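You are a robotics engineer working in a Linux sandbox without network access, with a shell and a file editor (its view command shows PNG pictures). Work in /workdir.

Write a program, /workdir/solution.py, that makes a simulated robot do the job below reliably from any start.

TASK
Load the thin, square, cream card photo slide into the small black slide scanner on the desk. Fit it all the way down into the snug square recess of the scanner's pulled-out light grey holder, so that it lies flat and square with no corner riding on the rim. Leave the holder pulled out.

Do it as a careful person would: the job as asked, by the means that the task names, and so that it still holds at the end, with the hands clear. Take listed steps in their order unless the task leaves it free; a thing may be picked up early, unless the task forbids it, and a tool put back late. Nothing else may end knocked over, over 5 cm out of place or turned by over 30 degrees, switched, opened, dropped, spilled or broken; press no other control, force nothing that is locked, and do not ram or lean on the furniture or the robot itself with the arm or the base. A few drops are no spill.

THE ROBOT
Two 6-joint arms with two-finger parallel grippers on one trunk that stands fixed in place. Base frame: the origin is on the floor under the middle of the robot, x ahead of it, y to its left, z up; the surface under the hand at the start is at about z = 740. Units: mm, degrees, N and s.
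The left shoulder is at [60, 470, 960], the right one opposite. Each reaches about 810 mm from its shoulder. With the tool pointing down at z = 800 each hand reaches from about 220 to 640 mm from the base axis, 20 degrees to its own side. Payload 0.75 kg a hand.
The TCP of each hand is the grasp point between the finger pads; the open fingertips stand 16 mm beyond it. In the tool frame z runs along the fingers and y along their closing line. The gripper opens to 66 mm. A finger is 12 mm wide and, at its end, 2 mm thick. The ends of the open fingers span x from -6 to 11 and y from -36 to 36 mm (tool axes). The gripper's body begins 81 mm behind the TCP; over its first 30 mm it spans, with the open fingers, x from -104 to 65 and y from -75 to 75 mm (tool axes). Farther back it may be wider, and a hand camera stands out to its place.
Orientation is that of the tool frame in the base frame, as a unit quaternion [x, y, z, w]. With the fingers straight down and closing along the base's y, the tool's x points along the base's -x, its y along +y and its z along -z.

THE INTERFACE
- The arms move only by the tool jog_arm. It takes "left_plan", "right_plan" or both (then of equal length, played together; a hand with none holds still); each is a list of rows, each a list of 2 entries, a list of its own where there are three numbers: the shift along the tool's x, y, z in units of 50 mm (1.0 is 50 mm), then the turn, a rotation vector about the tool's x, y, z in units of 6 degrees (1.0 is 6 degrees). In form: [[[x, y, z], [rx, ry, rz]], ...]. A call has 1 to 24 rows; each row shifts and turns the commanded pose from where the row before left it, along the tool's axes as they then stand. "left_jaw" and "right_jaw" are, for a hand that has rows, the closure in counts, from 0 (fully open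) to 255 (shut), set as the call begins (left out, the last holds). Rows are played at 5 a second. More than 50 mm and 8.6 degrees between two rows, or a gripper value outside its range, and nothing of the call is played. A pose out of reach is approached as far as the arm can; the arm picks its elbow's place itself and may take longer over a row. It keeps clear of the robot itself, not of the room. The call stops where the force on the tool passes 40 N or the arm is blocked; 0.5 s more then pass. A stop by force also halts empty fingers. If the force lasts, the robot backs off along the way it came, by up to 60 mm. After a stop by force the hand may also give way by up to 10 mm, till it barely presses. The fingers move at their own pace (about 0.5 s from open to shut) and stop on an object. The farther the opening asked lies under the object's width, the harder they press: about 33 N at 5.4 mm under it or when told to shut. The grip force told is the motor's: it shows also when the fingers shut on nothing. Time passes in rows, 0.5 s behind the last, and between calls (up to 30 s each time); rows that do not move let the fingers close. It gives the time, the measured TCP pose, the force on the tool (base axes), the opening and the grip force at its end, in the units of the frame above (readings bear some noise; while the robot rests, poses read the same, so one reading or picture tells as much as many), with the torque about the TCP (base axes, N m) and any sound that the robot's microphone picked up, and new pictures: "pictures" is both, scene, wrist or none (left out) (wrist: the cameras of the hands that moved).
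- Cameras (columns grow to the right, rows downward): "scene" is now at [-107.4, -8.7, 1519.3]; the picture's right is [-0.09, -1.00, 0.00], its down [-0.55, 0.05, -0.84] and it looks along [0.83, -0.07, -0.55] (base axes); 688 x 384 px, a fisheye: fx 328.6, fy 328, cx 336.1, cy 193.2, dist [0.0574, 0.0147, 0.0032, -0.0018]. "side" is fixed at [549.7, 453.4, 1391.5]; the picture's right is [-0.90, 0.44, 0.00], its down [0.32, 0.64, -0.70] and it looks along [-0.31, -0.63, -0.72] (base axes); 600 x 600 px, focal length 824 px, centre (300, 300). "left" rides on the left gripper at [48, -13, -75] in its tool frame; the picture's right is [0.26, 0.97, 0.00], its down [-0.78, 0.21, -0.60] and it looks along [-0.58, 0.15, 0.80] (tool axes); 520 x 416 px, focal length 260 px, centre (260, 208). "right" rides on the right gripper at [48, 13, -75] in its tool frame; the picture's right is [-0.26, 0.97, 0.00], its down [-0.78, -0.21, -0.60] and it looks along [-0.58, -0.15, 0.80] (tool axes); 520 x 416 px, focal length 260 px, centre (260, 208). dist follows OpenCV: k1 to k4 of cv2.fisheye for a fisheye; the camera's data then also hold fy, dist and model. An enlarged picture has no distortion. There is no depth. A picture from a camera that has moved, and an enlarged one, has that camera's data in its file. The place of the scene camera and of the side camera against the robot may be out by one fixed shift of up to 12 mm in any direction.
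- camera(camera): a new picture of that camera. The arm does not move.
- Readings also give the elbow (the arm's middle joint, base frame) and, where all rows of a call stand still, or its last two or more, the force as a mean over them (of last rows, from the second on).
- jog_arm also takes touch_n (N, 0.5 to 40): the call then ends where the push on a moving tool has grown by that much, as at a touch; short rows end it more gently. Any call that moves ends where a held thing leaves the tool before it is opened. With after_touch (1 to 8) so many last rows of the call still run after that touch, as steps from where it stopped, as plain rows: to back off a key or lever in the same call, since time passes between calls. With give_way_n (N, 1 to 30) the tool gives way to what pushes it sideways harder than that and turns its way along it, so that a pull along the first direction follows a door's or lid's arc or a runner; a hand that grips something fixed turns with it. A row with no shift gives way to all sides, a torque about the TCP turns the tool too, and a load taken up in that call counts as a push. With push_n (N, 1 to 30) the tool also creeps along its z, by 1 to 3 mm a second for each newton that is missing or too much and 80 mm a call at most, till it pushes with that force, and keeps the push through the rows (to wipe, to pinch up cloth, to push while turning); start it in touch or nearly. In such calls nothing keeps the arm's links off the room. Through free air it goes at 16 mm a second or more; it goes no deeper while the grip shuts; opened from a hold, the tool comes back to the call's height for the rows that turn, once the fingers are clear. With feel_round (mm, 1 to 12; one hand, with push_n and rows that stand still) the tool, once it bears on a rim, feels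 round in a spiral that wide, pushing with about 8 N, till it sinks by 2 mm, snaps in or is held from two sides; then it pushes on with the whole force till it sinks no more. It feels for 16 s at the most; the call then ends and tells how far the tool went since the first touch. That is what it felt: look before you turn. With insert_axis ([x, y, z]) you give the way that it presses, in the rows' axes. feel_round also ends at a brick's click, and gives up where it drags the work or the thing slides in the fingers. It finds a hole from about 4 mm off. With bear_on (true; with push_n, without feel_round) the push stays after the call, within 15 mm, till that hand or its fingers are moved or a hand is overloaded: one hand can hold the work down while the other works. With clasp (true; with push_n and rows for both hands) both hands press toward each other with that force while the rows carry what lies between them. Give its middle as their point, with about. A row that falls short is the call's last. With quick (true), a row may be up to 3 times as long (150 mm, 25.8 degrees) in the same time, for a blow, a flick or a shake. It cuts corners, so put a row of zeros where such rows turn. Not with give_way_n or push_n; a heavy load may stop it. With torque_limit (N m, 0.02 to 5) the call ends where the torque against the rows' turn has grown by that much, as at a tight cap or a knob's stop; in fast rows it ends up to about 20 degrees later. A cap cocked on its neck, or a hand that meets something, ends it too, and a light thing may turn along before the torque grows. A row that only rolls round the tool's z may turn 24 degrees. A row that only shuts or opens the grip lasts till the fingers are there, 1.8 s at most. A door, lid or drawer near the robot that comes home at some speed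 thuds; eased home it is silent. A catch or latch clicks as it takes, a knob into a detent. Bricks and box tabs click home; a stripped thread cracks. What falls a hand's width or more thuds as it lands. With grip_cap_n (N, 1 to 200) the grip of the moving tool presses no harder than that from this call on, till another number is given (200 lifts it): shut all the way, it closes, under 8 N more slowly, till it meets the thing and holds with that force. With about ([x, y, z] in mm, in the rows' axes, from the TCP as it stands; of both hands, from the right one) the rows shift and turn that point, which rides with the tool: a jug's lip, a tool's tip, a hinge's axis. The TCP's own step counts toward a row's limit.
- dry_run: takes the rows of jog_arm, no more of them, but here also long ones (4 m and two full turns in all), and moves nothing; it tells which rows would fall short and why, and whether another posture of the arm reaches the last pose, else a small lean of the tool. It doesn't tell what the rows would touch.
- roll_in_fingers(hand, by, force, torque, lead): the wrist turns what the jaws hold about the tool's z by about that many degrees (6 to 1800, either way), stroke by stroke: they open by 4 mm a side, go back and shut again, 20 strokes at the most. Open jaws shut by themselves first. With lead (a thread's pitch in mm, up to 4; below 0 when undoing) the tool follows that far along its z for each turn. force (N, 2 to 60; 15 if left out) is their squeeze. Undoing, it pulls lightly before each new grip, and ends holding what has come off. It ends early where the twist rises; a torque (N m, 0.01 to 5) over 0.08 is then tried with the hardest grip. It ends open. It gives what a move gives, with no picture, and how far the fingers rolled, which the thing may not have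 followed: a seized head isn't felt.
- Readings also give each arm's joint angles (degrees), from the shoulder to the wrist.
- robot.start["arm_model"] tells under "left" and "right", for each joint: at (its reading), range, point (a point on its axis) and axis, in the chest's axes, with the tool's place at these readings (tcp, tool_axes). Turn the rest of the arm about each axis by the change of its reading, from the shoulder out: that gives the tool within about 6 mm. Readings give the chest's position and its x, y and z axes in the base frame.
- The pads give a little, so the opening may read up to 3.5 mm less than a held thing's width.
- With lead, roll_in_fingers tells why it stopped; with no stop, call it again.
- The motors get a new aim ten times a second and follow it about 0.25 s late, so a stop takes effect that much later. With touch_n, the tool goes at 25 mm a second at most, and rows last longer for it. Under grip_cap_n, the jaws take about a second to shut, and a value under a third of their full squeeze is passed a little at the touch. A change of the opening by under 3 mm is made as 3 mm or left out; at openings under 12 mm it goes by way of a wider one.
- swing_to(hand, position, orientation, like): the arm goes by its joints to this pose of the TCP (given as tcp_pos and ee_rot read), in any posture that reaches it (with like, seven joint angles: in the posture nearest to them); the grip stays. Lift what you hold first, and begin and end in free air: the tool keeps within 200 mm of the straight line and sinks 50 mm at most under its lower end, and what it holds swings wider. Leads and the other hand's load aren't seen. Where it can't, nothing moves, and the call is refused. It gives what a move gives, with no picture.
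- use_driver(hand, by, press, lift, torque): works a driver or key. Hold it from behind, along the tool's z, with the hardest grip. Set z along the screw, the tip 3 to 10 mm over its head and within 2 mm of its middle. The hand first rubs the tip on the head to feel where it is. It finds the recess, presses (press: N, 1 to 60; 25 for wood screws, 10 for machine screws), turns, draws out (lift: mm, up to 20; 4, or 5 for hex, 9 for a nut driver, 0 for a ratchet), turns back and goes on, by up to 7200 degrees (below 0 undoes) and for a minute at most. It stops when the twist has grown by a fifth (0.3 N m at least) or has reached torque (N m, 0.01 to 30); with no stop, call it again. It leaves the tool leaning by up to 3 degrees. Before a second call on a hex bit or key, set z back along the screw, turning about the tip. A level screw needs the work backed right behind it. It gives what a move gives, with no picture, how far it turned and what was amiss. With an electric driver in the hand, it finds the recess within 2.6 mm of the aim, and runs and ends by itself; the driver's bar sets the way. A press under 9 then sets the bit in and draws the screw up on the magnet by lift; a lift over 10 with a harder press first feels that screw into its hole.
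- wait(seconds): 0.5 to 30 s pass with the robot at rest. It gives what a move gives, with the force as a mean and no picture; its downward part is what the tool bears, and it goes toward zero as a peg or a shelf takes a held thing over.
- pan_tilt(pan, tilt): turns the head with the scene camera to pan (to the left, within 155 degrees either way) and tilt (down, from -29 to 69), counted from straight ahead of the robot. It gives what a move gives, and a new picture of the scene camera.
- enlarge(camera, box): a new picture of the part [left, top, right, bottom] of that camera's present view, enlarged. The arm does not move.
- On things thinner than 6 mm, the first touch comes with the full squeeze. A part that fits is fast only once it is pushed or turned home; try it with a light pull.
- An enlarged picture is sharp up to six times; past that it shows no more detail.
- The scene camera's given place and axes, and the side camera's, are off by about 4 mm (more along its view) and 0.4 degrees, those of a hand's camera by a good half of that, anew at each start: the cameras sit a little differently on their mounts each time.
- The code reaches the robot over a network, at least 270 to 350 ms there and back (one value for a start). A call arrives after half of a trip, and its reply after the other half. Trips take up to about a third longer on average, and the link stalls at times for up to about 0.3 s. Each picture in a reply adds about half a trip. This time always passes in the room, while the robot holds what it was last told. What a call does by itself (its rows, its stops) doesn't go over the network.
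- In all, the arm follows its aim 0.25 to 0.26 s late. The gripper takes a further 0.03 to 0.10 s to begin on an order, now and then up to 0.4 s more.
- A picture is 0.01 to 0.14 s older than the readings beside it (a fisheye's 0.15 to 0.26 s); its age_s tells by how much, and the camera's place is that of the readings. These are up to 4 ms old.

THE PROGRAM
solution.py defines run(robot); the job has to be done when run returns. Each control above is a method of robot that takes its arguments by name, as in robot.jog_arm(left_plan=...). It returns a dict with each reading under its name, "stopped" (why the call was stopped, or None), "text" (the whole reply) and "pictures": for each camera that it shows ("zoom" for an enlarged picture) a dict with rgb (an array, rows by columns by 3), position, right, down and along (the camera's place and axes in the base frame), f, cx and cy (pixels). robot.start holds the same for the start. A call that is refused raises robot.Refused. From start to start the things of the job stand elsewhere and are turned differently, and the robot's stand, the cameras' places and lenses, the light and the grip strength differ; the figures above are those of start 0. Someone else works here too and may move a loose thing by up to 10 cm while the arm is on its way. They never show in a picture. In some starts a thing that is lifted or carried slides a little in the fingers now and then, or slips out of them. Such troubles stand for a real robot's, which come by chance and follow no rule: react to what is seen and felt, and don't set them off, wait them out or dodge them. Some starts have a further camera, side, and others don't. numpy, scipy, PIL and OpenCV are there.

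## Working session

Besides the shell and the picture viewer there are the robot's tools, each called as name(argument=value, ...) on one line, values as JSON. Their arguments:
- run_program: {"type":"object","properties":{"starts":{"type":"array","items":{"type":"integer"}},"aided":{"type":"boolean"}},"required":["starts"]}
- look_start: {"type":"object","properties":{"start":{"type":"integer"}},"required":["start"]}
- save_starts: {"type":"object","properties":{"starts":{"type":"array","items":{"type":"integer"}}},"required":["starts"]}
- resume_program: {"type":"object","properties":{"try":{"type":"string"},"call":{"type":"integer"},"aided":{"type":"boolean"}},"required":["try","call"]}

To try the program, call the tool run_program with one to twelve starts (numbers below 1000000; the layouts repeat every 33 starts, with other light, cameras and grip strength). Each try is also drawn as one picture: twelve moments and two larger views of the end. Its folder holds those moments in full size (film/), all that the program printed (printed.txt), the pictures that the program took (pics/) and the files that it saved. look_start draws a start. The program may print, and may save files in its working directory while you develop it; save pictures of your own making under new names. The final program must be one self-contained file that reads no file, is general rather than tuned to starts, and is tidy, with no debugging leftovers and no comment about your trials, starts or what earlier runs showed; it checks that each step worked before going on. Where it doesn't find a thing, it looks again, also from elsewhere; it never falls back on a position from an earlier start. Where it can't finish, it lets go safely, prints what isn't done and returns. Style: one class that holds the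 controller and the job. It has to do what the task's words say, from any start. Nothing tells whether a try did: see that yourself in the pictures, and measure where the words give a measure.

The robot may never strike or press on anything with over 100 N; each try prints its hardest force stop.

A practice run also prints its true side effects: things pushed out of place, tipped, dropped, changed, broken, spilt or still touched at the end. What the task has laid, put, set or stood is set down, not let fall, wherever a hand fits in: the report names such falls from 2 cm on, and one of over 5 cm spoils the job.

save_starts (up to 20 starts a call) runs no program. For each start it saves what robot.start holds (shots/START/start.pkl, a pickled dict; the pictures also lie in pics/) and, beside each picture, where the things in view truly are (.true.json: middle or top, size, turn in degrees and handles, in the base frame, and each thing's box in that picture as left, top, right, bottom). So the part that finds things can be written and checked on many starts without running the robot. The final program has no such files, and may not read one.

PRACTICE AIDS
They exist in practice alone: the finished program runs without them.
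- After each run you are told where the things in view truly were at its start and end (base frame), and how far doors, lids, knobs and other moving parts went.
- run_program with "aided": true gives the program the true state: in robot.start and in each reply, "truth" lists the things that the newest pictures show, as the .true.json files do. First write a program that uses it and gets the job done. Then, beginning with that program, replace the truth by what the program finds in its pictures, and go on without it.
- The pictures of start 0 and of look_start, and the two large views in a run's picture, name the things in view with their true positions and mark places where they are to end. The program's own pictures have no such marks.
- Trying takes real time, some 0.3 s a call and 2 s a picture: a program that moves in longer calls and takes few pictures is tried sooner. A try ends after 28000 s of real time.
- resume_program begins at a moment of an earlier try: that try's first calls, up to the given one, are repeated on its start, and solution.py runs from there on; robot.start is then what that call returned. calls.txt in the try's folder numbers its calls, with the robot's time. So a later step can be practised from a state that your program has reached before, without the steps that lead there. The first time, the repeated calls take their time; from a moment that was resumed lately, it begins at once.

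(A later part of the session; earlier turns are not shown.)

```bash
cd /workdir; cat > tab.py <<'E'
import json,glob,pickle,sys
import numpy as np
for s in range(40):
    th={}
    for f in glob.glob(f'shots/{s}/pics/*.true.json'):
        for t in json.load(open(f))['things']: th[t['name']]=t
    d=pickle.load(open(f'shots/{s}/start.pkl','rb'))
    print(s, list(d['pictures']), d['head pan, tilt'], d['pictures']['scene']['position'], d['chest position'], d['left_tcp_pos'], d['right_tcp_pos'])
    for n,t in th.items():
        if 'button' in n: continue
        print('   ',n,{k:v for k,v in t.items() if k not in('name','box','moves','tilt','shut_open')})
E
python3 tab.py
```

```text
0 ['scene', 'right', 'left', 'side'] [-5.0, 33.3] [-107.4   -8.7 1519.3] [0.1, 0.1, 960.0] [328.8, 132.3, 1051.4] [380.0, -174.8, 978.4]
    beach slide {'centre': [343.0, -118.0, 741.0], 'size': [50.0, 50.0, 3.0], 'yaw': 150.0, 'foot_top_z': [740.0, 743.0]}
    slide scanner holder well {'top': [480.0, 100.0, 762.0], 'size': [58.0, 64.0], 'yaw': -90.0}
    slide scanner holder {'centre': [462.0, 100.0, 764.0], 'handles': [[417.0, 100.0, 766.0]], 'axis': [-1.0, 0.0, 0.0], 'now': 85.0}
    wireless memory key {'centre': [430.0, 218.0, 747.0], 'size': [24.0, 46.0, 14.0], 'yaw': -90.0, 'foot_top_z': [740.0, 754.0]}
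    slide scanner {'centre': [575.0, 100.0, 795.0], 'size': [110.0, 110.0, 110.0], 'yaw': -90.0, 'foot_top_z': [740.0, 850.0]}
1 ['scene', 'right', 'left', 'side'] [-4.6, 49.2] [-120.9   -6.9 1493.1] [0.1, -0.1, 960.0] [264.2, 119.2, 1067.8] [397.8, -127.9, 972.5]
    beach slide {'centre': [461.0, -54.0, 741.0], 'size': [50.0, 50.0, 3.0], 'yaw': 169.0, 'foot_top_z': [740.0, 743.0]}
    slide scanner holder well {'top': [480.0, 100.0, 762.0], 'size': [58.0, 64.0], 'yaw': -90.0}
    slide scanner holder {'centre': [462.0, 100.0, 764.0], 'handles': [[417.0, 100.0, 766.0]], 'axis': [-1.0, 0.0, 0.0], 'now': 85.0}
    slide scanner {'centre': [575.0, 100.0, 795.0], 'size': [110.0, 110.0, 110.0], 'yaw': -90.0, 'foot_top_z': [740.0, 850.0]}
    wireless memory key {'centre': [354.0, 300.0, 747.0], 'size': [24.0, 46.0, 14.0], 'yaw': -90.0, 'foot_top_z': [740.0, 754.0]}
2 ['scene', 'right', 'left', 'side'] [-12.5, 68.8] [-147.8  -13.  1467.9] [0.1, 0.2, 960.1] [340.4, 98.6, 998.2] [356.5, -218.4, 1000.4]
    beach slide {'centre': [233.0, -129.0, 741.0], 'size': [50.0, 50.0, 3.0], 'yaw': -126.0, 'foot_top_z': [740.0, 743.0]}
    slide scanner holder well {'top': [380.0, 100.0, 762.0], 'size': [58.0, 64.0], 'yaw': -90.0}
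    slide scanner holder {'centre': [362.0, 100.0, 764.0], 'handles': [[317.0, 100.0, 766.0]], 'axis': [-1.0, 0.0, 0.0], 'now': 85.0}
    slide scanner {'centre': [475.0, 100.0, 795.0], 'size': [110.0, 110.0, 110.0], 'yaw': -90.0, 'foot_top_z': [740.0, 850.0]}
    wireless memory key {'centre': [330.0, 198.0, 747.0], 'size': [24.0, 46.0, 14.0], 'yaw': -90.0, 'foot_top_z': [740.0, 754.0]}
    slide scanner cord {'centre': [611.0, 192.0, 784.0], 'corners': [[670.0, 250.0, 774.0], [619.0, 256.0, 839.0], [530.0, 100.0, 760.0], [563.0, 100.0, 748.0]], 'top_z': 839.0}
    slide scanner plug {'centre': [670.0, 250.0, 753.0], 'size': [26.0, 22.0, 26.0], 'yaw': -90.0, 'foot_top_z': [740.0, 766.0]}
3 ['scene', 'right', 'left', 'side'] [15.1, 64.3] [-142.    17.6 1472.8] [0.1, 0.1, 960.0] [331.3, 124.5, 1013.2] [355.9, -219.1, 1068.5]
    beach slide {'centre': [323.0, -167.0, 741.0], 'size': [50.0, 50.0, 3.0], 'yaw': -166.0, 'foot_top_z': [740.0, 743.0]}
    slide scanner holder well {'top': [480.0, 100.0, 762.0], 'size': [58.0, 64.0], 'yaw': -90.0}
    slide scanner holder {'centre': [462.0, 100.0, 764.0], 'handles': [[417.0, 100.0, 766.0]], 'axis': [-1.0, 0.0, 0.0], 'now': 85.0}
    slide scanner {'centre': [575.0, 100.0, 795.0], 'size': [110.0, 110.0, 110.0], 'yaw': -90.0, 'foot_top_z': [740.0, 850.0]}
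    wireless memory key {'centre': [253.0, 300.0, 747.0], 'size': [24.0, 46.0, 14.0], 'yaw': -90.0, 'foot_top_z': [740.0, 754.0]}
    slide scanner cord {'centre': [711.0, 191.0, 784.0], 'corners': [[770.0, 250.0, 774.0], [719.0, 256.0, 839.0], [630.0, 100.0, 760.0], [663.0, 100.0, 748.0]], 'top_z': 839.0}
4 ['scene', 'right', 'left', 'side'] [-8.4, 68.8] [-147.    -8.8 1467.8] [0.0, -0.0, 959.9] [329.8, 128.9, 999.4] [306.1, -177.9, 1064.4]
    beach slide {'centre': [340.0, -150.0, 741.0], 'size': [50.0, 50.0, 3.0], 'yaw': -167.0, 'foot_top_z': [740.0, 743.0]}
    slide scanner holder well {'top': [430.0, 50.0, 762.0], 'size': [58.0, 64.0], 'yaw': -90.0}
    slide scanner holder {'centre': [412.0, 50.0, 764.0], 'handles': [[367.0, 50.0, 766.0]], 'axis': [-1.0, 0.0, 0.0], 'now': 85.0}
    slide scanner {'centre': [525.0, 50.0, 795.0], 'size': [110.0, 110.0, 110.0], 'yaw': -90.0, 'foot_top_z': [740.0, 850.0]}
    wireless memory key {'centre': [223.0, 250.0, 747.0], 'size': [24.0, 46.0, 14.0], 'yaw': -90.0, 'foot_top_z': [740.0, 754.0]}
    slide scanner cord {'centre': [661.0, 141.0, 784.0], 'corners': [[720.0, 200.0, 774.0], [669.0, 206.0, 839.0], [580.0, 50.0, 760.0], [613.0, 50.0, 748.0]], 'top_z': 839.0}
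5 ['scene', 'right', 'left', 'side'] [36.0, 47.1] [-135.3   52.1 1496.5] [-0.1, -0.1, 960.1] [317.3, 158.2, 1039.6] [381.4, -170.7, 994.8]
    beach slide {'centre': [413.0, -6.0, 741.0], 'size': [50.0, 50.0, 3.0], 'yaw': -97.0, 'foot_top_z': [740.0, 743.0]}
    slide scanner holder well {'top': [480.0, 50.0, 762.0], 'size': [58.0, 64.0], 'yaw': -90.0}
    slide scanner holder {'centre': [462.0, 50.0, 764.0], 'handles': [[417.0, 50.0, 766.0]], 'axis': [-1.0, 0.0, 0.0], 'now': 85.0}
    slide scanner {'centre': [575.0, 50.0, 795.0], 'size': [110.0, 110.0, 110.0], 'yaw': -90.0, 'foot_top_z': [740.0, 850.0]}
    wireless memory key {'centre': [500.0, 250.0, 747.0], 'size': [24.0, 46.0, 14.0], 'yaw': -90.0, 'foot_top_z': [740.0, 754.0]}
6 ['scene', 'right', 'left', 'side'] [-11.1, 68.8] [-147.4  -11.6 1467.8] [0.1, -0.0, 960.0] [385.6, 161.3, 975.4] [326.7, -138.7, 1059.8]
    beach slide {'centre': [392.0, -122.0, 741.0], 'size': [50.0, 50.0, 3.0], 'yaw': -40.0, 'foot_top_z': [740.0, 743.0]}
    slide scanner holder well {'top': [480.0, 50.0, 762.0], 'size': [58.0, 64.0], 'yaw': -90.0}
    wireless memory key {'centre': [430.0, 159.0, 747.0], 'size': [24.0, 46.0, 14.0], 'yaw': -90.0, 'foot_top_z': [740.0, 754.0]}
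    slide scanner holder {'centre': [462.0, 50.0, 764.0], 'handles': [[417.0, 50.0, 766.0]], 'axis': [-1.0, 0.0, 0.0], 'now': 85.0}
    slide scanner {'centre': [575.0, 50.0, 795.0], 'size': [110.0, 110.0, 110.0], 'yaw': -90.0, 'foot_top_z': [740.0, 850.0]}
    slide scanner cord {'centre': [711.0, 141.0, 784.0], 'corners': [[770.0, 200.0, 774.0], [719.0, 206.0, 839.0], [630.0, 50.0, 760.0], [663.0, 50.0, 748.0]], 'top_z': 839.0}
    slide scanner plug {'centre': [770.0, 200.0, 753.0], 'size': [26.0, 22.0, 26.0], 'yaw': -90.0, 'foot_top_z': [740.0, 766.0]}
7 ['scene', 'right', 'left', 'side'] [7.8, 30.6] [-106.4   13.7 1524. ] [-0.2, -0.0, 960.1] [332.7, 122.3, 1037.4] [329.4, -130.3, 995.9]
    beach slide {'centre': [460.0, -125.0, 741.0], 'size': [50.0, 50.0, 3.0], 'yaw': 37.0, 'foot_top_z': [740.0, 743.0]}
    slide scanner holder well {'top': [430.0, 100.0, 762.0], 'size': [58.0, 64.0], 'yaw': -90.0}
    slide scanner holder {'centre': [412.0, 100.0, 764.0], 'handles': [[367.0, 100.0, 766.0]], 'axis': [-1.0, 0.0, 0.0], 'now': 85.0}
    slide scanner {'centre': [525.0, 100.0, 795.0], 'size': [110.0, 110.0, 110.0], 'yaw': -90.0, 'foot_top_z': [740.0, 850.0]}
    wireless memory key {'centre': [470.0, 300.0, 747.0], 'size': [24.0, 46.0, 14.0], 'yaw': -90.0, 'foot_top_z': [740.0, 754.0]}
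    slide scanner cord {'centre': [661.0, 192.0, 784.0], 'corners': [[720.0, 250.0, 774.0], [669.0, 256.0, 839.0], [580.0, 100.0, 760.0], [613.0, 100.0, 748.0]], 'top_z': 839.0}
8 ['scene', 'right', 'left', 'side'] [-9.9, 45.4] [-118.1  -15.4 1499. ] [0.3, -0.1, 960.1] [315.2, 161.8, 1073.7] [339.8, -100.3, 1025.2]
    beach slide {'centre': [286.0, -56.0, 741.0], 'size': [50.0, 50.0, 3.0], 'yaw': -45.0, 'foot_top_z': [740.0, 743.0]}
    slide scanner holder well {'top': [430.0, 100.0, 762.0], 'size': [58.0, 64.0], 'yaw': -90.0}
    slide scanner holder {'centre': [412.0, 100.0, 764.0], 'handles': [[367.0, 100.0, 766.0]], 'axis': [-1.0, 0.0, 0.0], 'now': 85.0}
    slide scanner {'centre': [525.0, 100.0, 795.0], 'size': [110.0, 110.0, 110.0], 'yaw': -90.0, 'foot_top_z': [740.0, 850.0]}
    wireless memory key {'centre': [318.0, 300.0, 747.0], 'size': [24.0, 46.0, 14.0], 'yaw': -90.0, 'foot_top_z': [740.0, 754.0]}
9 ['scene', 'right', 'left', 'side'] [16.2, 68.8] [-148.7   17.  1467.9] [0.1, 0.1, 959.9] [350.1, 48.8, 970.6] [395.9, -270.7, 1024.5]
    beach slide {'centre': [238.0, -220.0, 741.0], 'size': [50.0, 50.0, 3.0], 'yaw': 105.0, 'foot_top_z': [740.0, 743.0]}
    slide scanner holder well {'top': [430.0, 50.0, 762.0], 'size': [58.0, 64.0], 'yaw': -90.0}
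    slide scanner holder {'centre': [412.0, 50.0, 764.0], 'handles': [[367.0, 50.0, 766.0]], 'axis': [-1.0, 0.0, 0.0], 'now': 85.0}
    slide scanner {'centre': [525.0, 50.0, 795.0], 'size': [110.0, 110.0, 110.0], 'yaw': -90.0, 'foot_top_z': [740.0, 850.0]}
    wireless memory key {'centre': [310.0, 250.0, 747.0], 'size': [24.0, 46.0, 14.0], 'yaw': -90.0, 'foot_top_z': [740.0, 754.0]}
    slide scanner cord {'centre': [661.0, 141.0, 784.0], 'corners': [[720.0, 200.0, 774.0], [669.0, 206.0, 839.0], [580.0, 50.0, 760.0], [613.0, 50.0, 748.0]], 'top_z': 839.0}
10 ['scene', 'right', 'left', 'side'] [27.9, 56.5] [-138.3   36.4 1482.7] [-0.0, -0.1, 959.9] [264.9, 118.3, 1077.6] [394.5, -137.9, 974.8]
    beach slide {'centre': [327.0, -97.0, 741.0], 'size': [50.0, 50.0, 3.0], 'yaw': 145.0, 'foot_top_z': [740.0, 743.0]}
    slide scanner holder well {'top': [430.0, 100.0, 762.0], 'size': [58.0, 64.0], 'yaw': -90.0}
    slide scanner holder {'centre': [412.0, 100.0, 764.0], 'handles': [[367.0, 100.0, 766.0]], 'axis': [-1.0, 0.0, 0.0], 'now': 85.0}
    slide scanner {'centre': [525.0, 100.0, 795.0], 'size': [110.0, 110.0, 110.0], 'yaw': -90.0, 'foot_top_z': [740.0, 850.0]}
    wireless memory key {'centre': [270.0, 300.0, 747.0], 'size': [24.0, 46.0, 14.0], 'yaw': -90.0, 'foot_top_z': [740.0, 754.0]}
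11 ['scene', 'right', 'left', 'side'] [21.0, 68.2] [-149.4   22.1 1468.5] [0.0, -0.1, 960.0] [363.7, 206.0, 980.1] [344.5, -78.5, 997.7]
    beach slide {'centre': [280.0, 22.0, 741.0], 'size': [50.0, 50.0, 3.0], 'yaw': -106.0, 'foot_top_z': [740.0, 743.0]}
    slide scanner holder well {'top': [430.0, 100.0, 762.0], 'size': [58.0, 64.0], 'yaw': -90.0}
    slide scanner holder {'centre': [412.0, 100.0, 764.0], 'handles': [[367.0, 100.0, 766.0]], 'axis': [-1.0, 0.0, 0.0], 'now': 85.0}
    wireless memory key {'centre': [347.0, 300.0, 747.0], 'size': [24.0, 46.0, 14.0], 'yaw': -90.0, 'foot_top_z': [740.0, 754.0]}
    slide scanner {'centre': [525.0, 100.0, 795.0], 'size': [110.0, 110.0, 110.0], 'yaw': -90.0, 'foot_top_z': [740.0, 850.0]}
    slide scanner cord {'centre': [661.0, 191.0, 784.0], 'corners': [[720.0, 250.0, 774.0], [669.0, 256.0, 839.0], [580.0, 100.0, 760.0], [613.0, 100.0, 748.0]], 'top_z': 839.0}
    slide scanner plug {'centre': [720.0, 250.0, 753.0], 'size': [26.0, 22.0, 26.0], 'yaw': -90.0, 'foot_top_z': [740.0, 766.0]}
12 ['scene', 'right', 'left', 'side'] [24.3, 41.5] [-121.3   38.7 1505.4] [0.2, -0.0, 960.1] [392.5, 142.9, 974.6] [276.5, -86.1, 1057.3]
    beach slide {'centre': [264.0, -21.0, 741.0], 'size': [50.0, 50.0, 3.0], 'yaw': 119.0, 'foot_top_z': [740.0, 743.0]}
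    slide scanner holder well {'top': [430.0, 50.0, 762.0], 'size': [58.0, 64.0], 'yaw': -90.0}
    slide scanner holder {'centre': [412.0, 50.0, 764.0], 'handles': [[367.0, 50.0, 766.0]], 'axis': [-1.0, 0.0, 0.0], 'now': 85.0}
    slide scanner {'centre': [525.0, 50.0, 795.0], 'size': [110.0, 110.0, 110.0], 'yaw': -90.0, 'foot_top_z': [740.0, 850.0]}
    wireless memory key {'centre': [250.0, 250.0, 747.0], 'size': [24.0, 46.0, 14.0], 'yaw': -90.0, 'foot_top_z': [740.0, 754.0]}
    slide scanner cord {'centre': [661.0, 141.0, 784.0], 'corners': [[720.0, 200.0, 774.0], [669.0, 206.0, 839.0], [580.0, 50.0, 760.0], [613.0, 50.0, 748.0]], 'top_z': 839.0}
    slide scanner plug {'centre': [720.0, 200.0, 753.0], 'size': [26.0, 22.0, 26.0], 'yaw': -90.0, 'foot_top_z': [740.0, 766.0]}
13 ['scene', 'right', 'left', 'side'] [-30.5, 62.8] [-147.3  -35.2 1474.6] [0.1, 0.1, 960.1] [325.0, 140.0, 1007.0] [316.4, -159.8, 1034.1]
    beach slide {'centre': [473.0, -81.0, 741.0], 'size': [50.0, 50.0, 3.0], 'yaw': -167.0, 'foot_top_z': [740.0, 743.0]}
    slide scanner holder well {'top': [480.0, 100.0, 762.0], 'size': [58.0, 64.0], 'yaw': -90.0}
    slide scanner holder {'centre': [462.0, 100.0, 764.0], 'handles': [[417.0, 100.0, 766.0]], 'axis': [-1.0, 0.0, 0.0], 'now': 85.0}
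    slide scanner {'centre': [575.0, 100.0, 795.0], 'size': [110.0, 110.0, 110.0], 'yaw': -90.0, 'foot_top_z': [740.0, 850.0]}
    wireless memory key {'centre': [596.0, 300.0, 747.0], 'size': [24.0, 46.0, 14.0], 'yaw': -90.0, 'foot_top_z': [740.0, 754.0]}
    slide scanner cord {'centre': [711.0, 192.0, 784.0], 'corners': [[770.0, 250.0, 774.0], [719.0, 256.0, 839.0], [630.0, 100.0, 760.0], [663.0, 100.0, 748.0]], 'top_z': 839.0}
14 ['scene', 'right', 'left', 'side'] [29.9, 52.3] [-135.1   41.4 1488.6] [-0.0, 0.0, 960.0] [360.8, 212.9, 1056.5] [374.2, -186.1, 980.0]
    beach slide {'centre': [402.0, -23.0, 741.0], 'size': [50.0, 50.0, 3.0], 'yaw': 131.0, 'foot_top_z': [740.0, 743.0]}
    slide scanner holder well {'top': [430.0, 50.0, 762.0], 'size': [58.0, 64.0], 'yaw': -90.0}
    slide scanner holder {'centre': [412.0, 50.0, 764.0], 'handles': [[367.0, 50.0, 766.0]], 'axis': [-1.0, 0.0, 0.0], 'now': 85.0}
    wireless memory key {'centre': [446.0, 250.0, 747.0], 'size': [24.0, 46.0, 14.0], 'yaw': -90.0, 'foot_top_z': [740.0, 754.0]}
    slide scanner {'centre': [525.0, 50.0, 795.0], 'size': [110.0, 110.0, 110.0], 'yaw': -90.0, 'foot_top_z': [740.0, 850.0]}
    slide scanner cord {'centre': [661.0, 141.0, 784.0], 'corners': [[720.0, 200.0, 774.0], [669.0, 206.0, 839.0], [580.0, 50.0, 760.0], [613.0, 50.0, 748.0]], 'top_z': 839.0}
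15 ['scene', 'right', 'left', 'side'] [-24.1, 68.8] [-151.6  -24.7 1467.8] [0.0, -0.1, 960.0] [348.9, 58.1, 984.5] [383.3, -277.6, 975.3]
    beach slide {'centre': [358.0, -208.0, 741.0], 'size': [50.0, 50.0, 3.0], 'yaw': 57.0, 'foot_top_z': [740.0, 743.0]}
    slide scanner holder well {'top': [430.0, 50.0, 762.0], 'size': [58.0, 64.0], 'yaw': -90.0}
    slide scanner holder {'centre': [412.0, 50.0, 764.0], 'handles': [[367.0, 50.0, 766.0]], 'axis': [-1.0, 0.0, 0.0], 'now': 85.0}
    wireless memory key {'centre': [380.0, 128.0, 747.0], 'size': [24.0, 46.0, 14.0], 'yaw': -90.0, 'foot_top_z': [740.0, 754.0]}
    slide scanner {'centre': [525.0, 50.0, 795.0], 'size': [110.0, 110.0, 110.0], 'yaw': -90.0, 'foot_top_z': [740.0, 850.0]}
    slide scanner cord {'centre': [661.0, 141.0, 784.0], 'corners': [[720.0, 200.0, 774.0], [669.0, 206.0, 839.0], [580.0, 50.0, 760.0], [613.0, 50.0, 748.0]], 'top_z': 839.0}
16 ['scene', 'right', 'left', 'side'] [-0.2, 32.7] [-1.0660e+02 -4.0000e-01  1.5203e+03] [0.1, -0.0, 960.0] [376.2, 183.0, 988.6] [392.4, -144.4, 970.0]
    beach slide {'centre': [355.0, -39.0, 741.0], 'size': [50.0, 50.0, 3.0], 'yaw': -55.0, 'foot_top_z': [740.0, 743.0]}
    slide scanner holder well {'top': [430.0, 50.0, 762.0], 'size': [58.0, 64.0], 'yaw': -90.0}
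    slide scanner holder {'centre': [412.0, 50.0, 764.0], 'handles': [[367.0, 50.0, 766.0]], 'axis': [-1.0, 0.0, 0.0], 'now': 85.0}
    wireless memory key {'centre': [380.0, 327.0, 747.0], 'size': [24.0, 46.0, 14.0], 'yaw': -90.0, 'foot_top_z': [740.0, 754.0]}
< truncated lines 117-157 >
....0, 'foot_top_z': [740.0, 754.0]}
    slide scanner cord {'centre': [661.0, 141.0, 784.0], 'corners': [[720.0, 200.0, 774.0], [669.0, 206.0, 839.0], [580.0, 50.0, 760.0], [613.0, 50.0, 748.0]], 'top_z': 839.0}
23 ['scene', 'right', 'left', 'side'] [-30.5, 47.6] [-131.1  -44.6 1495.5] [0.1, -0.0, 960.1] [332.7, 121.6, 1009.9] [385.1, -255.1, 1071.5]
    beach slide {'centre': [509.0, -175.0, 741.0], 'size': [50.0, 50.0, 3.0], 'yaw': 152.0, 'foot_top_z': [740.0, 743.0]}
    slide scanner holder well {'top': [430.0, 50.0, 762.0], 'size': [58.0, 64.0], 'yaw': -90.0}
    slide scanner holder {'centre': [412.0, 50.0, 764.0], 'handles': [[367.0, 50.0, 766.0]], 'axis': [-1.0, 0.0, 0.0], 'now': 85.0}
    slide scanner {'centre': [525.0, 50.0, 795.0], 'size': [110.0, 110.0, 110.0], 'yaw': -90.0, 'foot_top_z': [740.0, 850.0]}
    wireless memory key {'centre': [528.0, 250.0, 747.0], 'size': [24.0, 46.0, 14.0], 'yaw': -90.0, 'foot_top_z': [740.0, 754.0]}
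    slide scanner cord {'centre': [661.0, 142.0, 784.0], 'corners': [[720.0, 200.0, 774.0], [669.0, 206.0, 839.0], [580.0, 50.0, 760.0], [613.0, 50.0, 748.0]], 'top_z': 839.0}
24 ['scene', 'right', 'left', 'side'] [-35.5, 55.2] [-142.3  -46.1 1484.5] [0.1, -0.0, 960.1] [318.1, 155.2, 1037.7] [321.2, -148.9, 1008.0]
    beach slide {'centre': [430.0, -36.0, 741.0], 'size': [50.0, 50.0, 3.0], 'yaw': 157.0, 'foot_top_z': [740.0, 743.0]}
    slide scanner holder well {'top': [480.0, 50.0, 762.0], 'size': [58.0, 64.0], 'yaw': -90.0}
    wireless memory key {'centre': [342.0, 250.0, 747.0], 'size': [24.0, 46.0, 14.0], 'yaw': -90.0, 'foot_top_z': [740.0, 754.0]}
    slide scanner holder {'centre': [462.0, 50.0, 764.0], 'handles': [[417.0, 50.0, 766.0]], 'axis': [-1.0, 0.0, 0.0], 'now': 85.0}
    slide scanner {'centre': [575.0, 50.0, 795.0], 'size': [110.0, 110.0, 110.0], 'yaw': -90.0, 'foot_top_z': [740.0, 850.0]}
25 ['scene', 'right', 'left', 'side'] [-20.7, 56.5] [-134.2  -27.4 1482.7] [0.1, -0.0, 960.0] [324.4, 142.8, 1032.3] [373.4, -188.4, 1023.0]
    beach slide {'centre': [558.0, -131.0, 741.0], 'size': [50.0, 50.0, 3.0], 'yaw': 44.0, 'foot_top_z': [740.0, 743.0]}
    slide scanner holder well {'top': [480.0, 50.0, 762.0], 'size': [58.0, 64.0], 'yaw': -90.0}
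    slide scanner holder {'centre': [462.0, 50.0, 764.0], 'handles': [[417.0, 50.0, 766.0]], 'axis': [-1.0, 0.0, 0.0], 'now': 85.0}
    wireless memory key {'centre': [467.0, 250.0, 747.0], 'size': [24.0, 46.0, 14.0], 'yaw': -90.0, 'foot_top_z': [740.0, 754.0]}
    slide scanner {'centre': [575.0, 50.0, 795.0], 'size': [110.0, 110.0, 110.0], 'yaw': -90.0, 'foot_top_z': [740.0, 850.0]}
26 ['scene', 'right', 'left', 'side'] [-14.8, 66.4] [-144.9  -16.3 1470.3] [0.0, -0.2, 960.0] [269.9, 107.6, 1073.2] [320.9, -149.7, 1051.5]
    beach slide {'centre': [416.0, -76.0, 741.0], 'size': [50.0, 50.0, 3.0], 'yaw': -28.0, 'foot_top_z': [740.0, 743.0]}
    slide scanner holder well {'top': [430.0, 50.0, 762.0], 'size': [58.0, 64.0], 'yaw': -90.0}
    slide scanner holder {'centre': [412.0, 50.0, 764.0], 'handles': [[367.0, 50.0, 766.0]], 'axis': [-1.0, 0.0, 0.0], 'now': 85.0}
    wireless memory key {'centre': [380.0, 177.0, 747.0], 'size': [24.0, 46.0, 14.0], 'yaw': -90.0, 'foot_top_z': [740.0, 754.0]}
    slide scanner {'centre': [525.0, 50.0, 795.0], 'size': [110.0, 110.0, 110.0], 'yaw': -90.0, 'foot_top_z': [740.0, 850.0]}
27 ['scene', 'right', 'left', 'side'] [17.4, 48.6] [-123.9   26.  1494.1] [0.1, 0.1, 959.9] [317.8, 428.9, 1032.2] [285.7, 46.6, 946.0]
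    beach slide {'centre': [229.0, 51.0, 741.0], 'size': [50.0, 50.0, 3.0], 'yaw': -91.0, 'foot_top_z': [740.0, 743.0]}
    slide scanner holder well {'top': [269.0, 339.0, 762.0], 'size': [58.0, 64.0], 'yaw': -45.0}
    slide scanner {'centre': [336.0, 407.0, 795.0], 'size': [110.0, 110.0, 110.0], 'yaw': -45.0, 'foot_top_z': [740.0, 850.0]}
    slide scanner cord {'centre': [367.0, 567.0, 784.0], 'corners': [[368.0, 651.0, 774.0], [328.0, 619.0, 839.0], [375.0, 445.0, 760.0], [399.0, 469.0, 748.0]], 'top_z': 839.0}
    slide scanner holder {'centre': [256.0, 327.0, 764.0], 'handles': [[224.0, 295.0, 766.0]], 'axis': [-0.71, -0.71, 0.0], 'now': 85.0}
    slide scanner plug {'centre': [368.0, 651.0, 753.0], 'size': [26.0, 22.0, 26.0], 'yaw': -45.0, 'foot_top_z': [740.0, 766.0]}
28 ['scene', 'right', 'left', 'side'] [9.5, 68.8] [-147.1   10.1 1467.9] [-0.0, 0.2, 960.0] [344.6, 83.0, 998.8] [362.7, -209.3, 1035.3]
    beach slide {'centre': [304.0, -133.0, 741.0], 'size': [50.0, 50.0, 3.0], 'yaw': 89.0, 'foot_top_z': [740.0, 743.0]}
    slide scanner holder well {'top': [430.0, 50.0, 762.0], 'size': [58.0, 64.0], 'yaw': -90.0}
    slide scanner holder {'centre': [412.0, 50.0, 764.0], 'handles': [[367.0, 50.0, 766.0]], 'axis': [-1.0, 0.0, 0.0], 'now': 85.0}
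    slide scanner {'centre': [525.0, 50.0, 795.0], 'size': [110.0, 110.0, 110.0], 'yaw': -90.0, 'foot_top_z': [740.0, 850.0]}
    wireless memory key {'centre': [380.0, 329.0, 747.0], 'size': [24.0, 46.0, 14.0], 'yaw': -90.0, 'foot_top_z': [740.0, 754.0]}
    slide scanner cord {'centre': [661.0, 141.0, 784.0], 'corners': [[720.0, 200.0, 774.0], [669.0, 206.0, 839.0], [580.0, 50.0, 760.0], [613.0, 50.0, 748.0]], 'top_z': 839.0}
29 ['scene', 'right', 'left', 'side'] [16.9, 41.6] [-117.3   27.3 1505.1] [0.1, -0.1, 960.1] [326.4, 137.6, 1042.5] [334.9, -114.7, 995.2]
    beach slide {'centre': [384.0, -10.0, 741.0], 'size': [50.0, 50.0, 3.0], 'yaw': -34.0, 'foot_top_z': [740.0, 743.0]}
    slide scanner holder well {'top': [530.0, 50.0, 762.0], 'size': [58.0, 64.0], 'yaw': -90.0}
    wireless memory key {'centre': [414.0, 250.0, 747.0], 'size': [24.0, 46.0, 14.0], 'yaw': -90.0, 'foot_top_z': [740.0, 754.0]}
    slide scanner holder {'centre': [512.0, 50.0, 764.0], 'handles': [[467.0, 50.0, 766.0]], 'axis': [-1.0, 0.0, 0.0], 'now': 85.0}
    slide scanner {'centre': [625.0, 50.0, 795.0], 'size': [110.0, 110.0, 110.0], 'yaw': -90.0, 'foot_top_z': [740.0, 850.0]}
30 ['scene', 'right', 'left', 'side'] [-22.8, 68.8] [-151.   -23.5 1467.8] [-0.0, 0.0, 960.1] [280.9, 72.4, 1046.6] [391.8, -252.4, 1049.5]
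    beach slide {'centre': [392.0, -176.0, 741.0], 'size': [50.0, 50.0, 3.0], 'yaw': 152.0, 'foot_top_z': [740.0, 743.0]}
    slide scanner holder well {'top': [430.0, 50.0, 762.0], 'size': [58.0, 64.0], 'yaw': -90.0}
    slide scanner holder {'centre': [412.0, 50.0, 764.0], 'handles': [[367.0, 50.0, 766.0]], 'axis': [-1.0, 0.0, 0.0], 'now': 85.0}
    wireless memory key {'centre': [380.0, 187.0, 747.0], 'size': [24.0, 46.0, 14.0], 'yaw': -90.0, 'foot_top_z': [740.0, 754.0]}
    slide scanner {'centre': [525.0, 50.0, 795.0], 'size': [110.0, 110.0, 110.0], 'yaw': -90.0, 'foot_top_z': [740.0, 850.0]}
31 ['scene', 'right', 'left', 'side'] [12.9, 40.6] [-114.8   21.2 1506.7] [-0.0, 0.2, 960.0] [350.1, 53.0, 1013.2] [315.3, -162.3, 1046.5]
    beach slide {'centre': [583.0, -224.0, 741.0], 'size': [50.0, 50.0, 3.0], 'yaw': 72.0, 'foot_top_z': [740.0, 743.0]}
    slide scanner holder well {'top': [430.0, 50.0, 762.0], 'size': [58.0, 64.0], 'yaw': -90.0}
    slide scanner holder {'centre': [412.0, 50.0, 764.0], 'handles': [[367.0, 50.0, 766.0]], 'axis': [-1.0, 0.0, 0.0], 'now': 85.0}
    slide scanner {'centre': [525.0, 50.0, 795.0], 'size': [110.0, 110.0, 110.0], 'yaw': -90.0, 'foot_top_z': [740.0, 850.0]}
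    wireless memory key {'centre': [539.0, 250.0, 747.0], 'size': [24.0, 46.0, 14.0], 'yaw': -90.0, 'foot_top_z': [740.0, 754.0]}
    slide scanner cord {'centre': [661.0, 141.0, 784.0], 'corners': [[720.0, 200.0, 774.0], [669.0, 206.0, 839.0], [580.0, 50.0, 760.0], [613.0, 50.0, 748.0]], 'top_z': 839.0}
32 ['scene', 'right', 'left', 'side'] [-7.0, 38.5] [-111.3  -11.7 1510.4] [-0.1, 0.0, 959.9] [340.1, 98.8, 1001.0] [430.6, -295.1, 1043.6]
    beach slide {'centre': [401.0, -162.0, 741.0], 'size': [50.0, 50.0, 3.0], 'yaw': -98.0, 'foot_top_z': [740.0, 743.0]}
    slide scanner holder well {'top': [430.0, 50.0, 762.0], 'size': [58.0, 64.0], 'yaw': -90.0}
    slide scanner holder {'centre': [412.0, 50.0, 764.0], 'handles': [[367.0, 50.0, 766.0]], 'axis': [-1.0, 0.0, 0.0], 'now': 85.0}
    slide scanner {'centre': [525.0, 50.0, 795.0], 'size': [110.0, 110.0, 110.0], 'yaw': -90.0, 'foot_top_z': [740.0, 850.0]}
    wireless memory key {'centre': [380.0, 312.0, 747.0], 'size': [24.0, 46.0, 14.0], 'yaw': -90.0, 'foot_top_z': [740.0, 754.0]}
    slide scanner cord {'centre': [661.0, 142.0, 784.0], 'corners': [[720.0, 200.0, 774.0], [669.0, 206.0, 839.0], [580.0, 50.0, 760.0], [613.0, 50.0, 748.0]], 'top_z': 839.0}
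33 ['scene', 'right', 'left', 'side'] [-25.1, 68.8] [-152.   -25.7 1467.8] [0.0, -0.0, 960.2] [275.1, 92.3, 1074.9] [266.5, -114.7, 1077.0]
    beach slide {'centre': [343.0, -118.0, 741.0], 'size': [50.0, 50.0, 3.0], 'yaw': 150.0, 'foot_top_z': [740.0, 743.0]}
    slide scanner holder well {'top': [480.0, 100.0, 762.0], 'size': [58.0, 64.0], 'yaw': -90.0}
    slide scanner holder {'centre': [462.0, 100.0, 764.0], 'handles': [[417.0, 100.0, 766.0]], 'axis': [-1.0, 0.0, 0.0], 'now': 85.0}
    wireless memory key {'centre': [430.0, 218.0, 747.0], 'size': [24.0, 46.0, 14.0], 'yaw': -90.0, 'foot_top_z': [740.0, 754.0]}
    slide scanner {'centre': [575.0, 100.0, 795.0], 'size': [110.0, 110.0, 110.0], 'yaw': -90.0, 'foot_top_z': [740.0, 850.0]}
34 ['scene', 'right', 'left', 'side'] [35.8, 46.9] [-135.    51.9 1496.7] [0.1, -0.1, 960.0] [382.9, 166.7, 974.6] [273.2, -96.5, 1075.3]
    beach slide {'centre': [461.0, -54.0, 741.0], 'size': [50.0, 50.0, 3.0], 'yaw': 169.0, 'foot_top_z': [740.0, 743.0]}
    slide scanner holder well {'top': [480.0, 100.0, 762.0], 'size': [58.0, 64.0], 'yaw': -90.0}
    slide scanner holder {'centre': [462.0, 100.0, 764.0], 'handles': [[417.0, 100.0, 766.0]], 'axis': [-1.0, 0.0, 0.0], 'now': 85.0}
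    wireless memory key {'centre': [354.0, 300.0, 747.0], 'size': [24.0, 46.0, 14.0], 'yaw': -90.0, 'foot_top_z': [740.0, 754.0]}
    slide scanner {'centre': [575.0, 100.0, 795.0], 'size': [110.0, 110.0, 110.0], 'yaw': -90.0, 'foot_top_z': [740.0, 850.0]}
    slide scanner cord {'centre': [711.0, 191.0, 784.0], 'corners': [[770.0, 250.0, 774.0], [719.0, 256.0, 839.0], [630.0, 100.0, 760.0], [663.0, 100.0, 748.0]], 'top_z': 839.0}
35 ['scene', 'right', 'left', 'side'] [-33.1, 68.8] [-156.1  -33.1 1467.8] [-0.1, 0.1, 960.1] [330.9, 126.6, 987.6] [323.6, -143.6, 1058.6]
    beach slide {'centre': [233.0, -129.0, 741.0], 'size': [50.0, 50.0, 3.0], 'yaw': -126.0, 'foot_top_z': [740.0, 743.0]}
    slide scanner holder well {'top': [380.0, 100.0, 762.0], 'size': [58.0, 64.0], 'yaw': -90.0}
    slide scanner holder {'centre': [362.0, 100.0, 764.0], 'handles': [[317.0, 100.0, 766.0]], 'axis': [-1.0, 0.0, 0.0], 'now': 85.0}
    slide scanner {'centre': [475.0, 100.0, 795.0], 'size': [110.0, 110.0, 110.0], 'yaw': -90.0, 'foot_top_z': [740.0, 850.0]}
    wireless memory key {'centre': [330.0, 198.0, 747.0], 'size': [24.0, 46.0, 14.0], 'yaw': -90.0, 'foot_top_z': [740.0, 754.0]}
    slide scanner cord {'centre': [611.0, 192.0, 784.0], 'corners': [[670.0, 250.0, 774.0], [619.0, 256.0, 839.0], [530.0, 100.0, 760.0], [563.0, 100.0, 748.0]], 'top_z': 839.0}
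    slide scanner plug {'centre': [670.0, 250.0, 753.0], 'size': [26.0, 22.0, 26.0], 'yaw': -90.0, 'foot_top_z': [740.0, 766.0]}
36 ['scene', 'right', 'left', 'side'] [-32.2, 45.5] [-130.7  -48.1 1498.8] [-0.1, -0.1, 960.1] [381.3, 170.8, 993.2] [308.6, -173.1, 1069.6]
    beach slide {'centre': [323.0, -167.0, 741.0], 'size': [50.0, 50.0, 3.0], 'yaw': -166.0, 'foot_top_z': [740.0, 743.0]}
    slide scanner holder well {'top': [480.0, 100.0, 762.0], 'size': [58.0, 64.0], 'yaw': -90.0}
    slide scanner holder {'centre': [462.0, 100.0, 764.0], 'handles': [[417.0, 100.0, 766.0]], 'axis': [-1.0, 0.0, 0.0], 'now': 85.0}
    slide scanner {'centre': [575.0, 100.0, 795.0], 'size': [110.0, 110.0, 110.0], 'yaw': -90.0, 'foot_top_z': [740.0, 850.0]}
    wireless memory key {'centre': [253.0, 300.0, 747.0], 'size': [24.0, 46.0, 14.0], 'yaw': -90.0, 'foot_top_z': [740.0, 754.0]}
    slide scanner cord {'centre': [711.0, 191.0, 784.0], 'corners': [[770.0, 250.0, 774.0], [719.0, 256.0, 839.0], [630.0, 100.0, 760.0], [663.0, 100.0, 748.0]], 'top_z': 839.0}
37 ['scene', 'right', 'left', 'side'] [-20.2, 49.3] [-126.1  -29.8 1493. ] [-0.0, -0.1, 960.1] [340.7, 96.2, 1007.0] [372.1, -240.4, 995.0]
    beach slide {'centre': [340.0, -150.0, 741.0], 'size': [50.0, 50.0, 3.0], 'yaw': -167.0, 'foot_top_z': [740.0, 743.0]}
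    slide scanner holder well {'top': [430.0, 50.0, 762.0], 'size': [58.0, 64.0], 'yaw': -90.0}
    slide scanner holder {'centre': [412.0, 50.0, 764.0], 'handles': [[367.0, 50.0, 766.0]], 'axis': [-1.0, 0.0, 0.0], 'now': 85.0}
    slide scanner {'centre': [525.0, 50.0, 795.0], 'size': [110.0, 110.0, 110.0], 'yaw': -90.0, 'foot_top_z': [740.0, 850.0]}
    wireless memory key {'centre': [223.0, 250.0, 747.0], 'size': [24.0, 46.0, 14.0], 'yaw': -90.0, 'foot_top_z': [740.0, 754.0]}
    slide scanner cord {'centre': [661.0, 142.0, 784.0], 'corners': [[720.0, 200.0, 774.0], [669.0, 206.0, 839.0], [580.0, 50.0, 760.0], [613.0, 50.0, 748.0]], 'top_z': 839.0}
38 ['scene', 'right', 'left', 'side'] [27.3, 40.5] [-122.8   43.5 1507. ] [0.0, 0.0, 960.0] [366.8, 201.3, 1023.0] [326.9, -137.0, 1048.8]
    beach slide {'centre': [413.0, -6.0, 741.0], 'size': [50.0, 50.0, 3.0], 'yaw': -97.0, 'foot_top_z': [740.0, 743.0]}
    slide scanner holder well {'top': [480.0, 50.0, 762.0], 'size': [58.0, 64.0], 'yaw': -90.0}
    wireless memory key {'centre': [500.0, 250.0, 747.0], 'size': [24.0, 46.0, 14.0], 'yaw': -90.0, 'foot_top_z': [740.0, 754.0]}
    slide scanner holder {'centre': [462.0, 50.0, 764.0], 'handles': [[417.0, 50.0, 766.0]], 'axis': [-1.0, 0.0, 0.0], 'now': 85.0}
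    slide scanner {'centre': [575.0, 50.0, 795.0], 'size': [110.0, 110.0, 110.0], 'yaw': -90.0, 'foot_top_z': [740.0, 850.0]}
    slide scanner cord {'centre': [711.0, 141.0, 784.0], 'corners': [[770.0, 200.0, 774.0], [719.0, 206.0, 839.0], [630.0, 50.0, 760.0], [663.0, 50.0, 748.0]], 'top_z': 839.0}
39 ['scene', 'right', 'left', 'side'] [6.9, 38.4] [-111.2   11.7 1510.5] [-0.1, -0.1, 959.8] [335.0, 114.3, 986.7] [371.6, -192.6, 1016.0]
    beach slide {'centre': [392.0, -122.0, 741.0], 'size': [50.0, 50.0, 3.0], 'yaw': -40.0, 'foot_top_z': [740.0, 743.0]}
    slide scanner holder well {'top': [480.0, 50.0, 762.0], 'size': [58.0, 64.0], 'yaw': -90.0}
    wireless memory key {'centre': [430.0, 159.0, 747.0], 'size': [24.0, 46.0, 14.0], 'yaw': -90.0, 'foot_top_z': [740.0, 754.0]}
    slide scanner holder {'centre': [462.0, 50.0, 764.0], 'handles': [[417.0, 50.0, 766.0]], 'axis': [-1.0, 0.0, 0.0], 'now': 85.0}
    slide scanner {'centre': [575.0, 50.0, 795.0], 'size': [110.0, 110.0, 110.0], 'yaw': -90.0, 'foot_top_z': [740.0, 850.0]}
    slide scanner cord {'centre': [711.0, 141.0, 784.0], 'corners': [[770.0, 200.0, 774.0], [719.0, 206.0, 839.0], [630.0, 50.0, 760.0], [663.0, 50.0, 748.0]], 'top_z': 839.0}
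```

```bash
cd /workdir; cat > tab.py <<'E'
import json,glob,pickle,sys
import numpy as np
for s in range(33):
    th={}
    for f in glob.glob(f'shots/{s}/pics/*.true.json'):
        for t in json.load(open(f))['things']: th[t['name']]=t
    d=pickle.load(open(f'shots/{s}/start.pkl','rb'))
    sl=[t for n,t in th.items() if n.endswith(' slide')][0]; w=th['slide scanner holder well']; k=th.get('wireless memory key',{})
    print(s,'side' in d['pictures'],sl['centre'],sl['yaw'],sl['size'][2],w['top'],w['yaw'],k.get('centre'),[n for n in th if 'slide' not in n and 'key' not in n])
E
python3 tab.py
python3 - <<'E'
from PIL import Image
for k in range(3):
    W=Image.new('RGB',(688*3,384*4))
    for i in range(12):
        s=k*12+i
        W.paste(Image.open(f'/workdir/shots/{s}/pics/000_scene.png'),((i%3)*688,(i//3)*384))
    W.save(f'/workdir/pics/m{k}.png')
E
```

```text
0 True [343.0, -118.0, 741.0] 150.0 3.0 [480.0, 100.0, 762.0] -90.0 [430.0, 218.0, 747.0] []
1 True [461.0, -54.0, 741.0] 169.0 3.0 [480.0, 100.0, 762.0] -90.0 [354.0, 300.0, 747.0] []
2 True [233.0, -129.0, 741.0] -126.0 3.0 [380.0, 100.0, 762.0] -90.0 [330.0, 198.0, 747.0] []
3 True [323.0, -167.0, 741.0] -166.0 3.0 [480.0, 100.0, 762.0] -90.0 [253.0, 300.0, 747.0] []
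4 True [340.0, -150.0, 741.0] -167.0 3.0 [430.0, 50.0, 762.0] -90.0 [223.0, 250.0, 747.0] []
5 True [413.0, -6.0, 741.0] -97.0 3.0 [480.0, 50.0, 762.0] -90.0 [500.0, 250.0, 747.0] []
6 True [392.0, -122.0, 741.0] -40.0 3.0 [480.0, 50.0, 762.0] -90.0 [430.0, 159.0, 747.0] []
7 True [460.0, -125.0, 741.0] 37.0 3.0 [430.0, 100.0, 762.0] -90.0 [470.0, 300.0, 747.0] []
8 True [286.0, -56.0, 741.0] -45.0 3.0 [430.0, 100.0, 762.0] -90.0 [318.0, 300.0, 747.0] []
9 True [238.0, -220.0, 741.0] 105.0 3.0 [430.0, 50.0, 762.0] -90.0 [310.0, 250.0, 747.0] []
10 True [327.0, -97.0, 741.0] 145.0 3.0 [430.0, 100.0, 762.0] -90.0 [270.0, 300.0, 747.0] []
11 True [280.0, 22.0, 741.0] -106.0 3.0 [430.0, 100.0, 762.0] -90.0 [347.0, 300.0, 747.0] []
12 True [264.0, -21.0, 741.0] 119.0 3.0 [430.0, 50.0, 762.0] -90.0 [250.0, 250.0, 747.0] []
13 True [473.0, -81.0, 741.0] -167.0 3.0 [480.0, 100.0, 762.0] -90.0 [596.0, 300.0, 747.0] []
14 True [402.0, -23.0, 741.0] 131.0 3.0 [430.0, 50.0, 762.0] -90.0 [446.0, 250.0, 747.0] []
15 True [358.0, -208.0, 741.0] 57.0 3.0 [430.0, 50.0, 762.0] -90.0 [380.0, 128.0, 747.0] []
16 True [355.0, -39.0, 741.0] -55.0 3.0 [430.0, 50.0, 762.0] -90.0 [380.0, 327.0, 747.0] []
17 True [256.0, 57.0, 741.0] 118.0 3.0 [269.0, 339.0, 762.0] -45.0 None []
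18 True [287.0, -208.0, 741.0] 96.0 3.0 [430.0, 50.0, 762.0] -90.0 [380.0, 100.0, 747.0] []
19 True [455.0, -200.0, 741.0] -49.0 3.0 [430.0, 50.0, 762.0] -90.0 [474.0, 250.0, 747.0] []
20 True [291.0, -119.0, 741.0] 92.0 3.0 [430.0, 100.0, 762.0] -90.0 [380.0, 333.0, 747.0] []
21 True [443.0, -92.0, 741.0] 158.0 3.0 [430.0, 50.0, 762.0] -90.0 None []
22 True [435.0, -272.0, 741.0] -32.0 3.0 [430.0, 50.0, 762.0] -90.0 [380.0, 210.0, 747.0] []
23 True [509.0, -175.0, 741.0] 152.0 3.0 [430.0, 50.0, 762.0] -90.0 [528.0, 250.0, 747.0] []
24 True [430.0, -36.0, 741.0] 157.0 3.0 [480.0, 50.0, 762.0] -90.0 [342.0, 250.0, 747.0] []
25 True [558.0, -131.0, 741.0] 44.0 3.0 [480.0, 50.0, 762.0] -90.0 [467.0, 250.0, 747.0] []
26 True [416.0, -76.0, 741.0] -28.0 3.0 [430.0, 50.0, 762.0] -90.0 [380.0, 177.0, 747.0] []
27 True [229.0, 51.0, 741.0] -91.0 3.0 [269.0, 339.0, 762.0] -45.0 None []
28 True [304.0, -133.0, 741.0] 89.0 3.0 [430.0, 50.0, 762.0] -90.0 [380.0, 329.0, 747.0] []
29 True [384.0, -10.0, 741.0] -34.0 3.0 [530.0, 50.0, 762.0] -90.0 [414.0, 250.0, 747.0] []
30 True [392.0, -176.0, 741.0] 152.0 3.0 [430.0, 50.0, 762.0] -90.0 [380.0, 187.0, 747.0] []
31 True [583.0, -224.0, 741.0] 72.0 3.0 [430.0, 50.0, 762.0] -90.0 [539.0, 250.0, 747.0] []
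32 True [401.0, -162.0, 741.0] -98.0 3.0 [430.0, 50.0, 762.0] -90.0 [380.0, 312.0, 747.0] []
```

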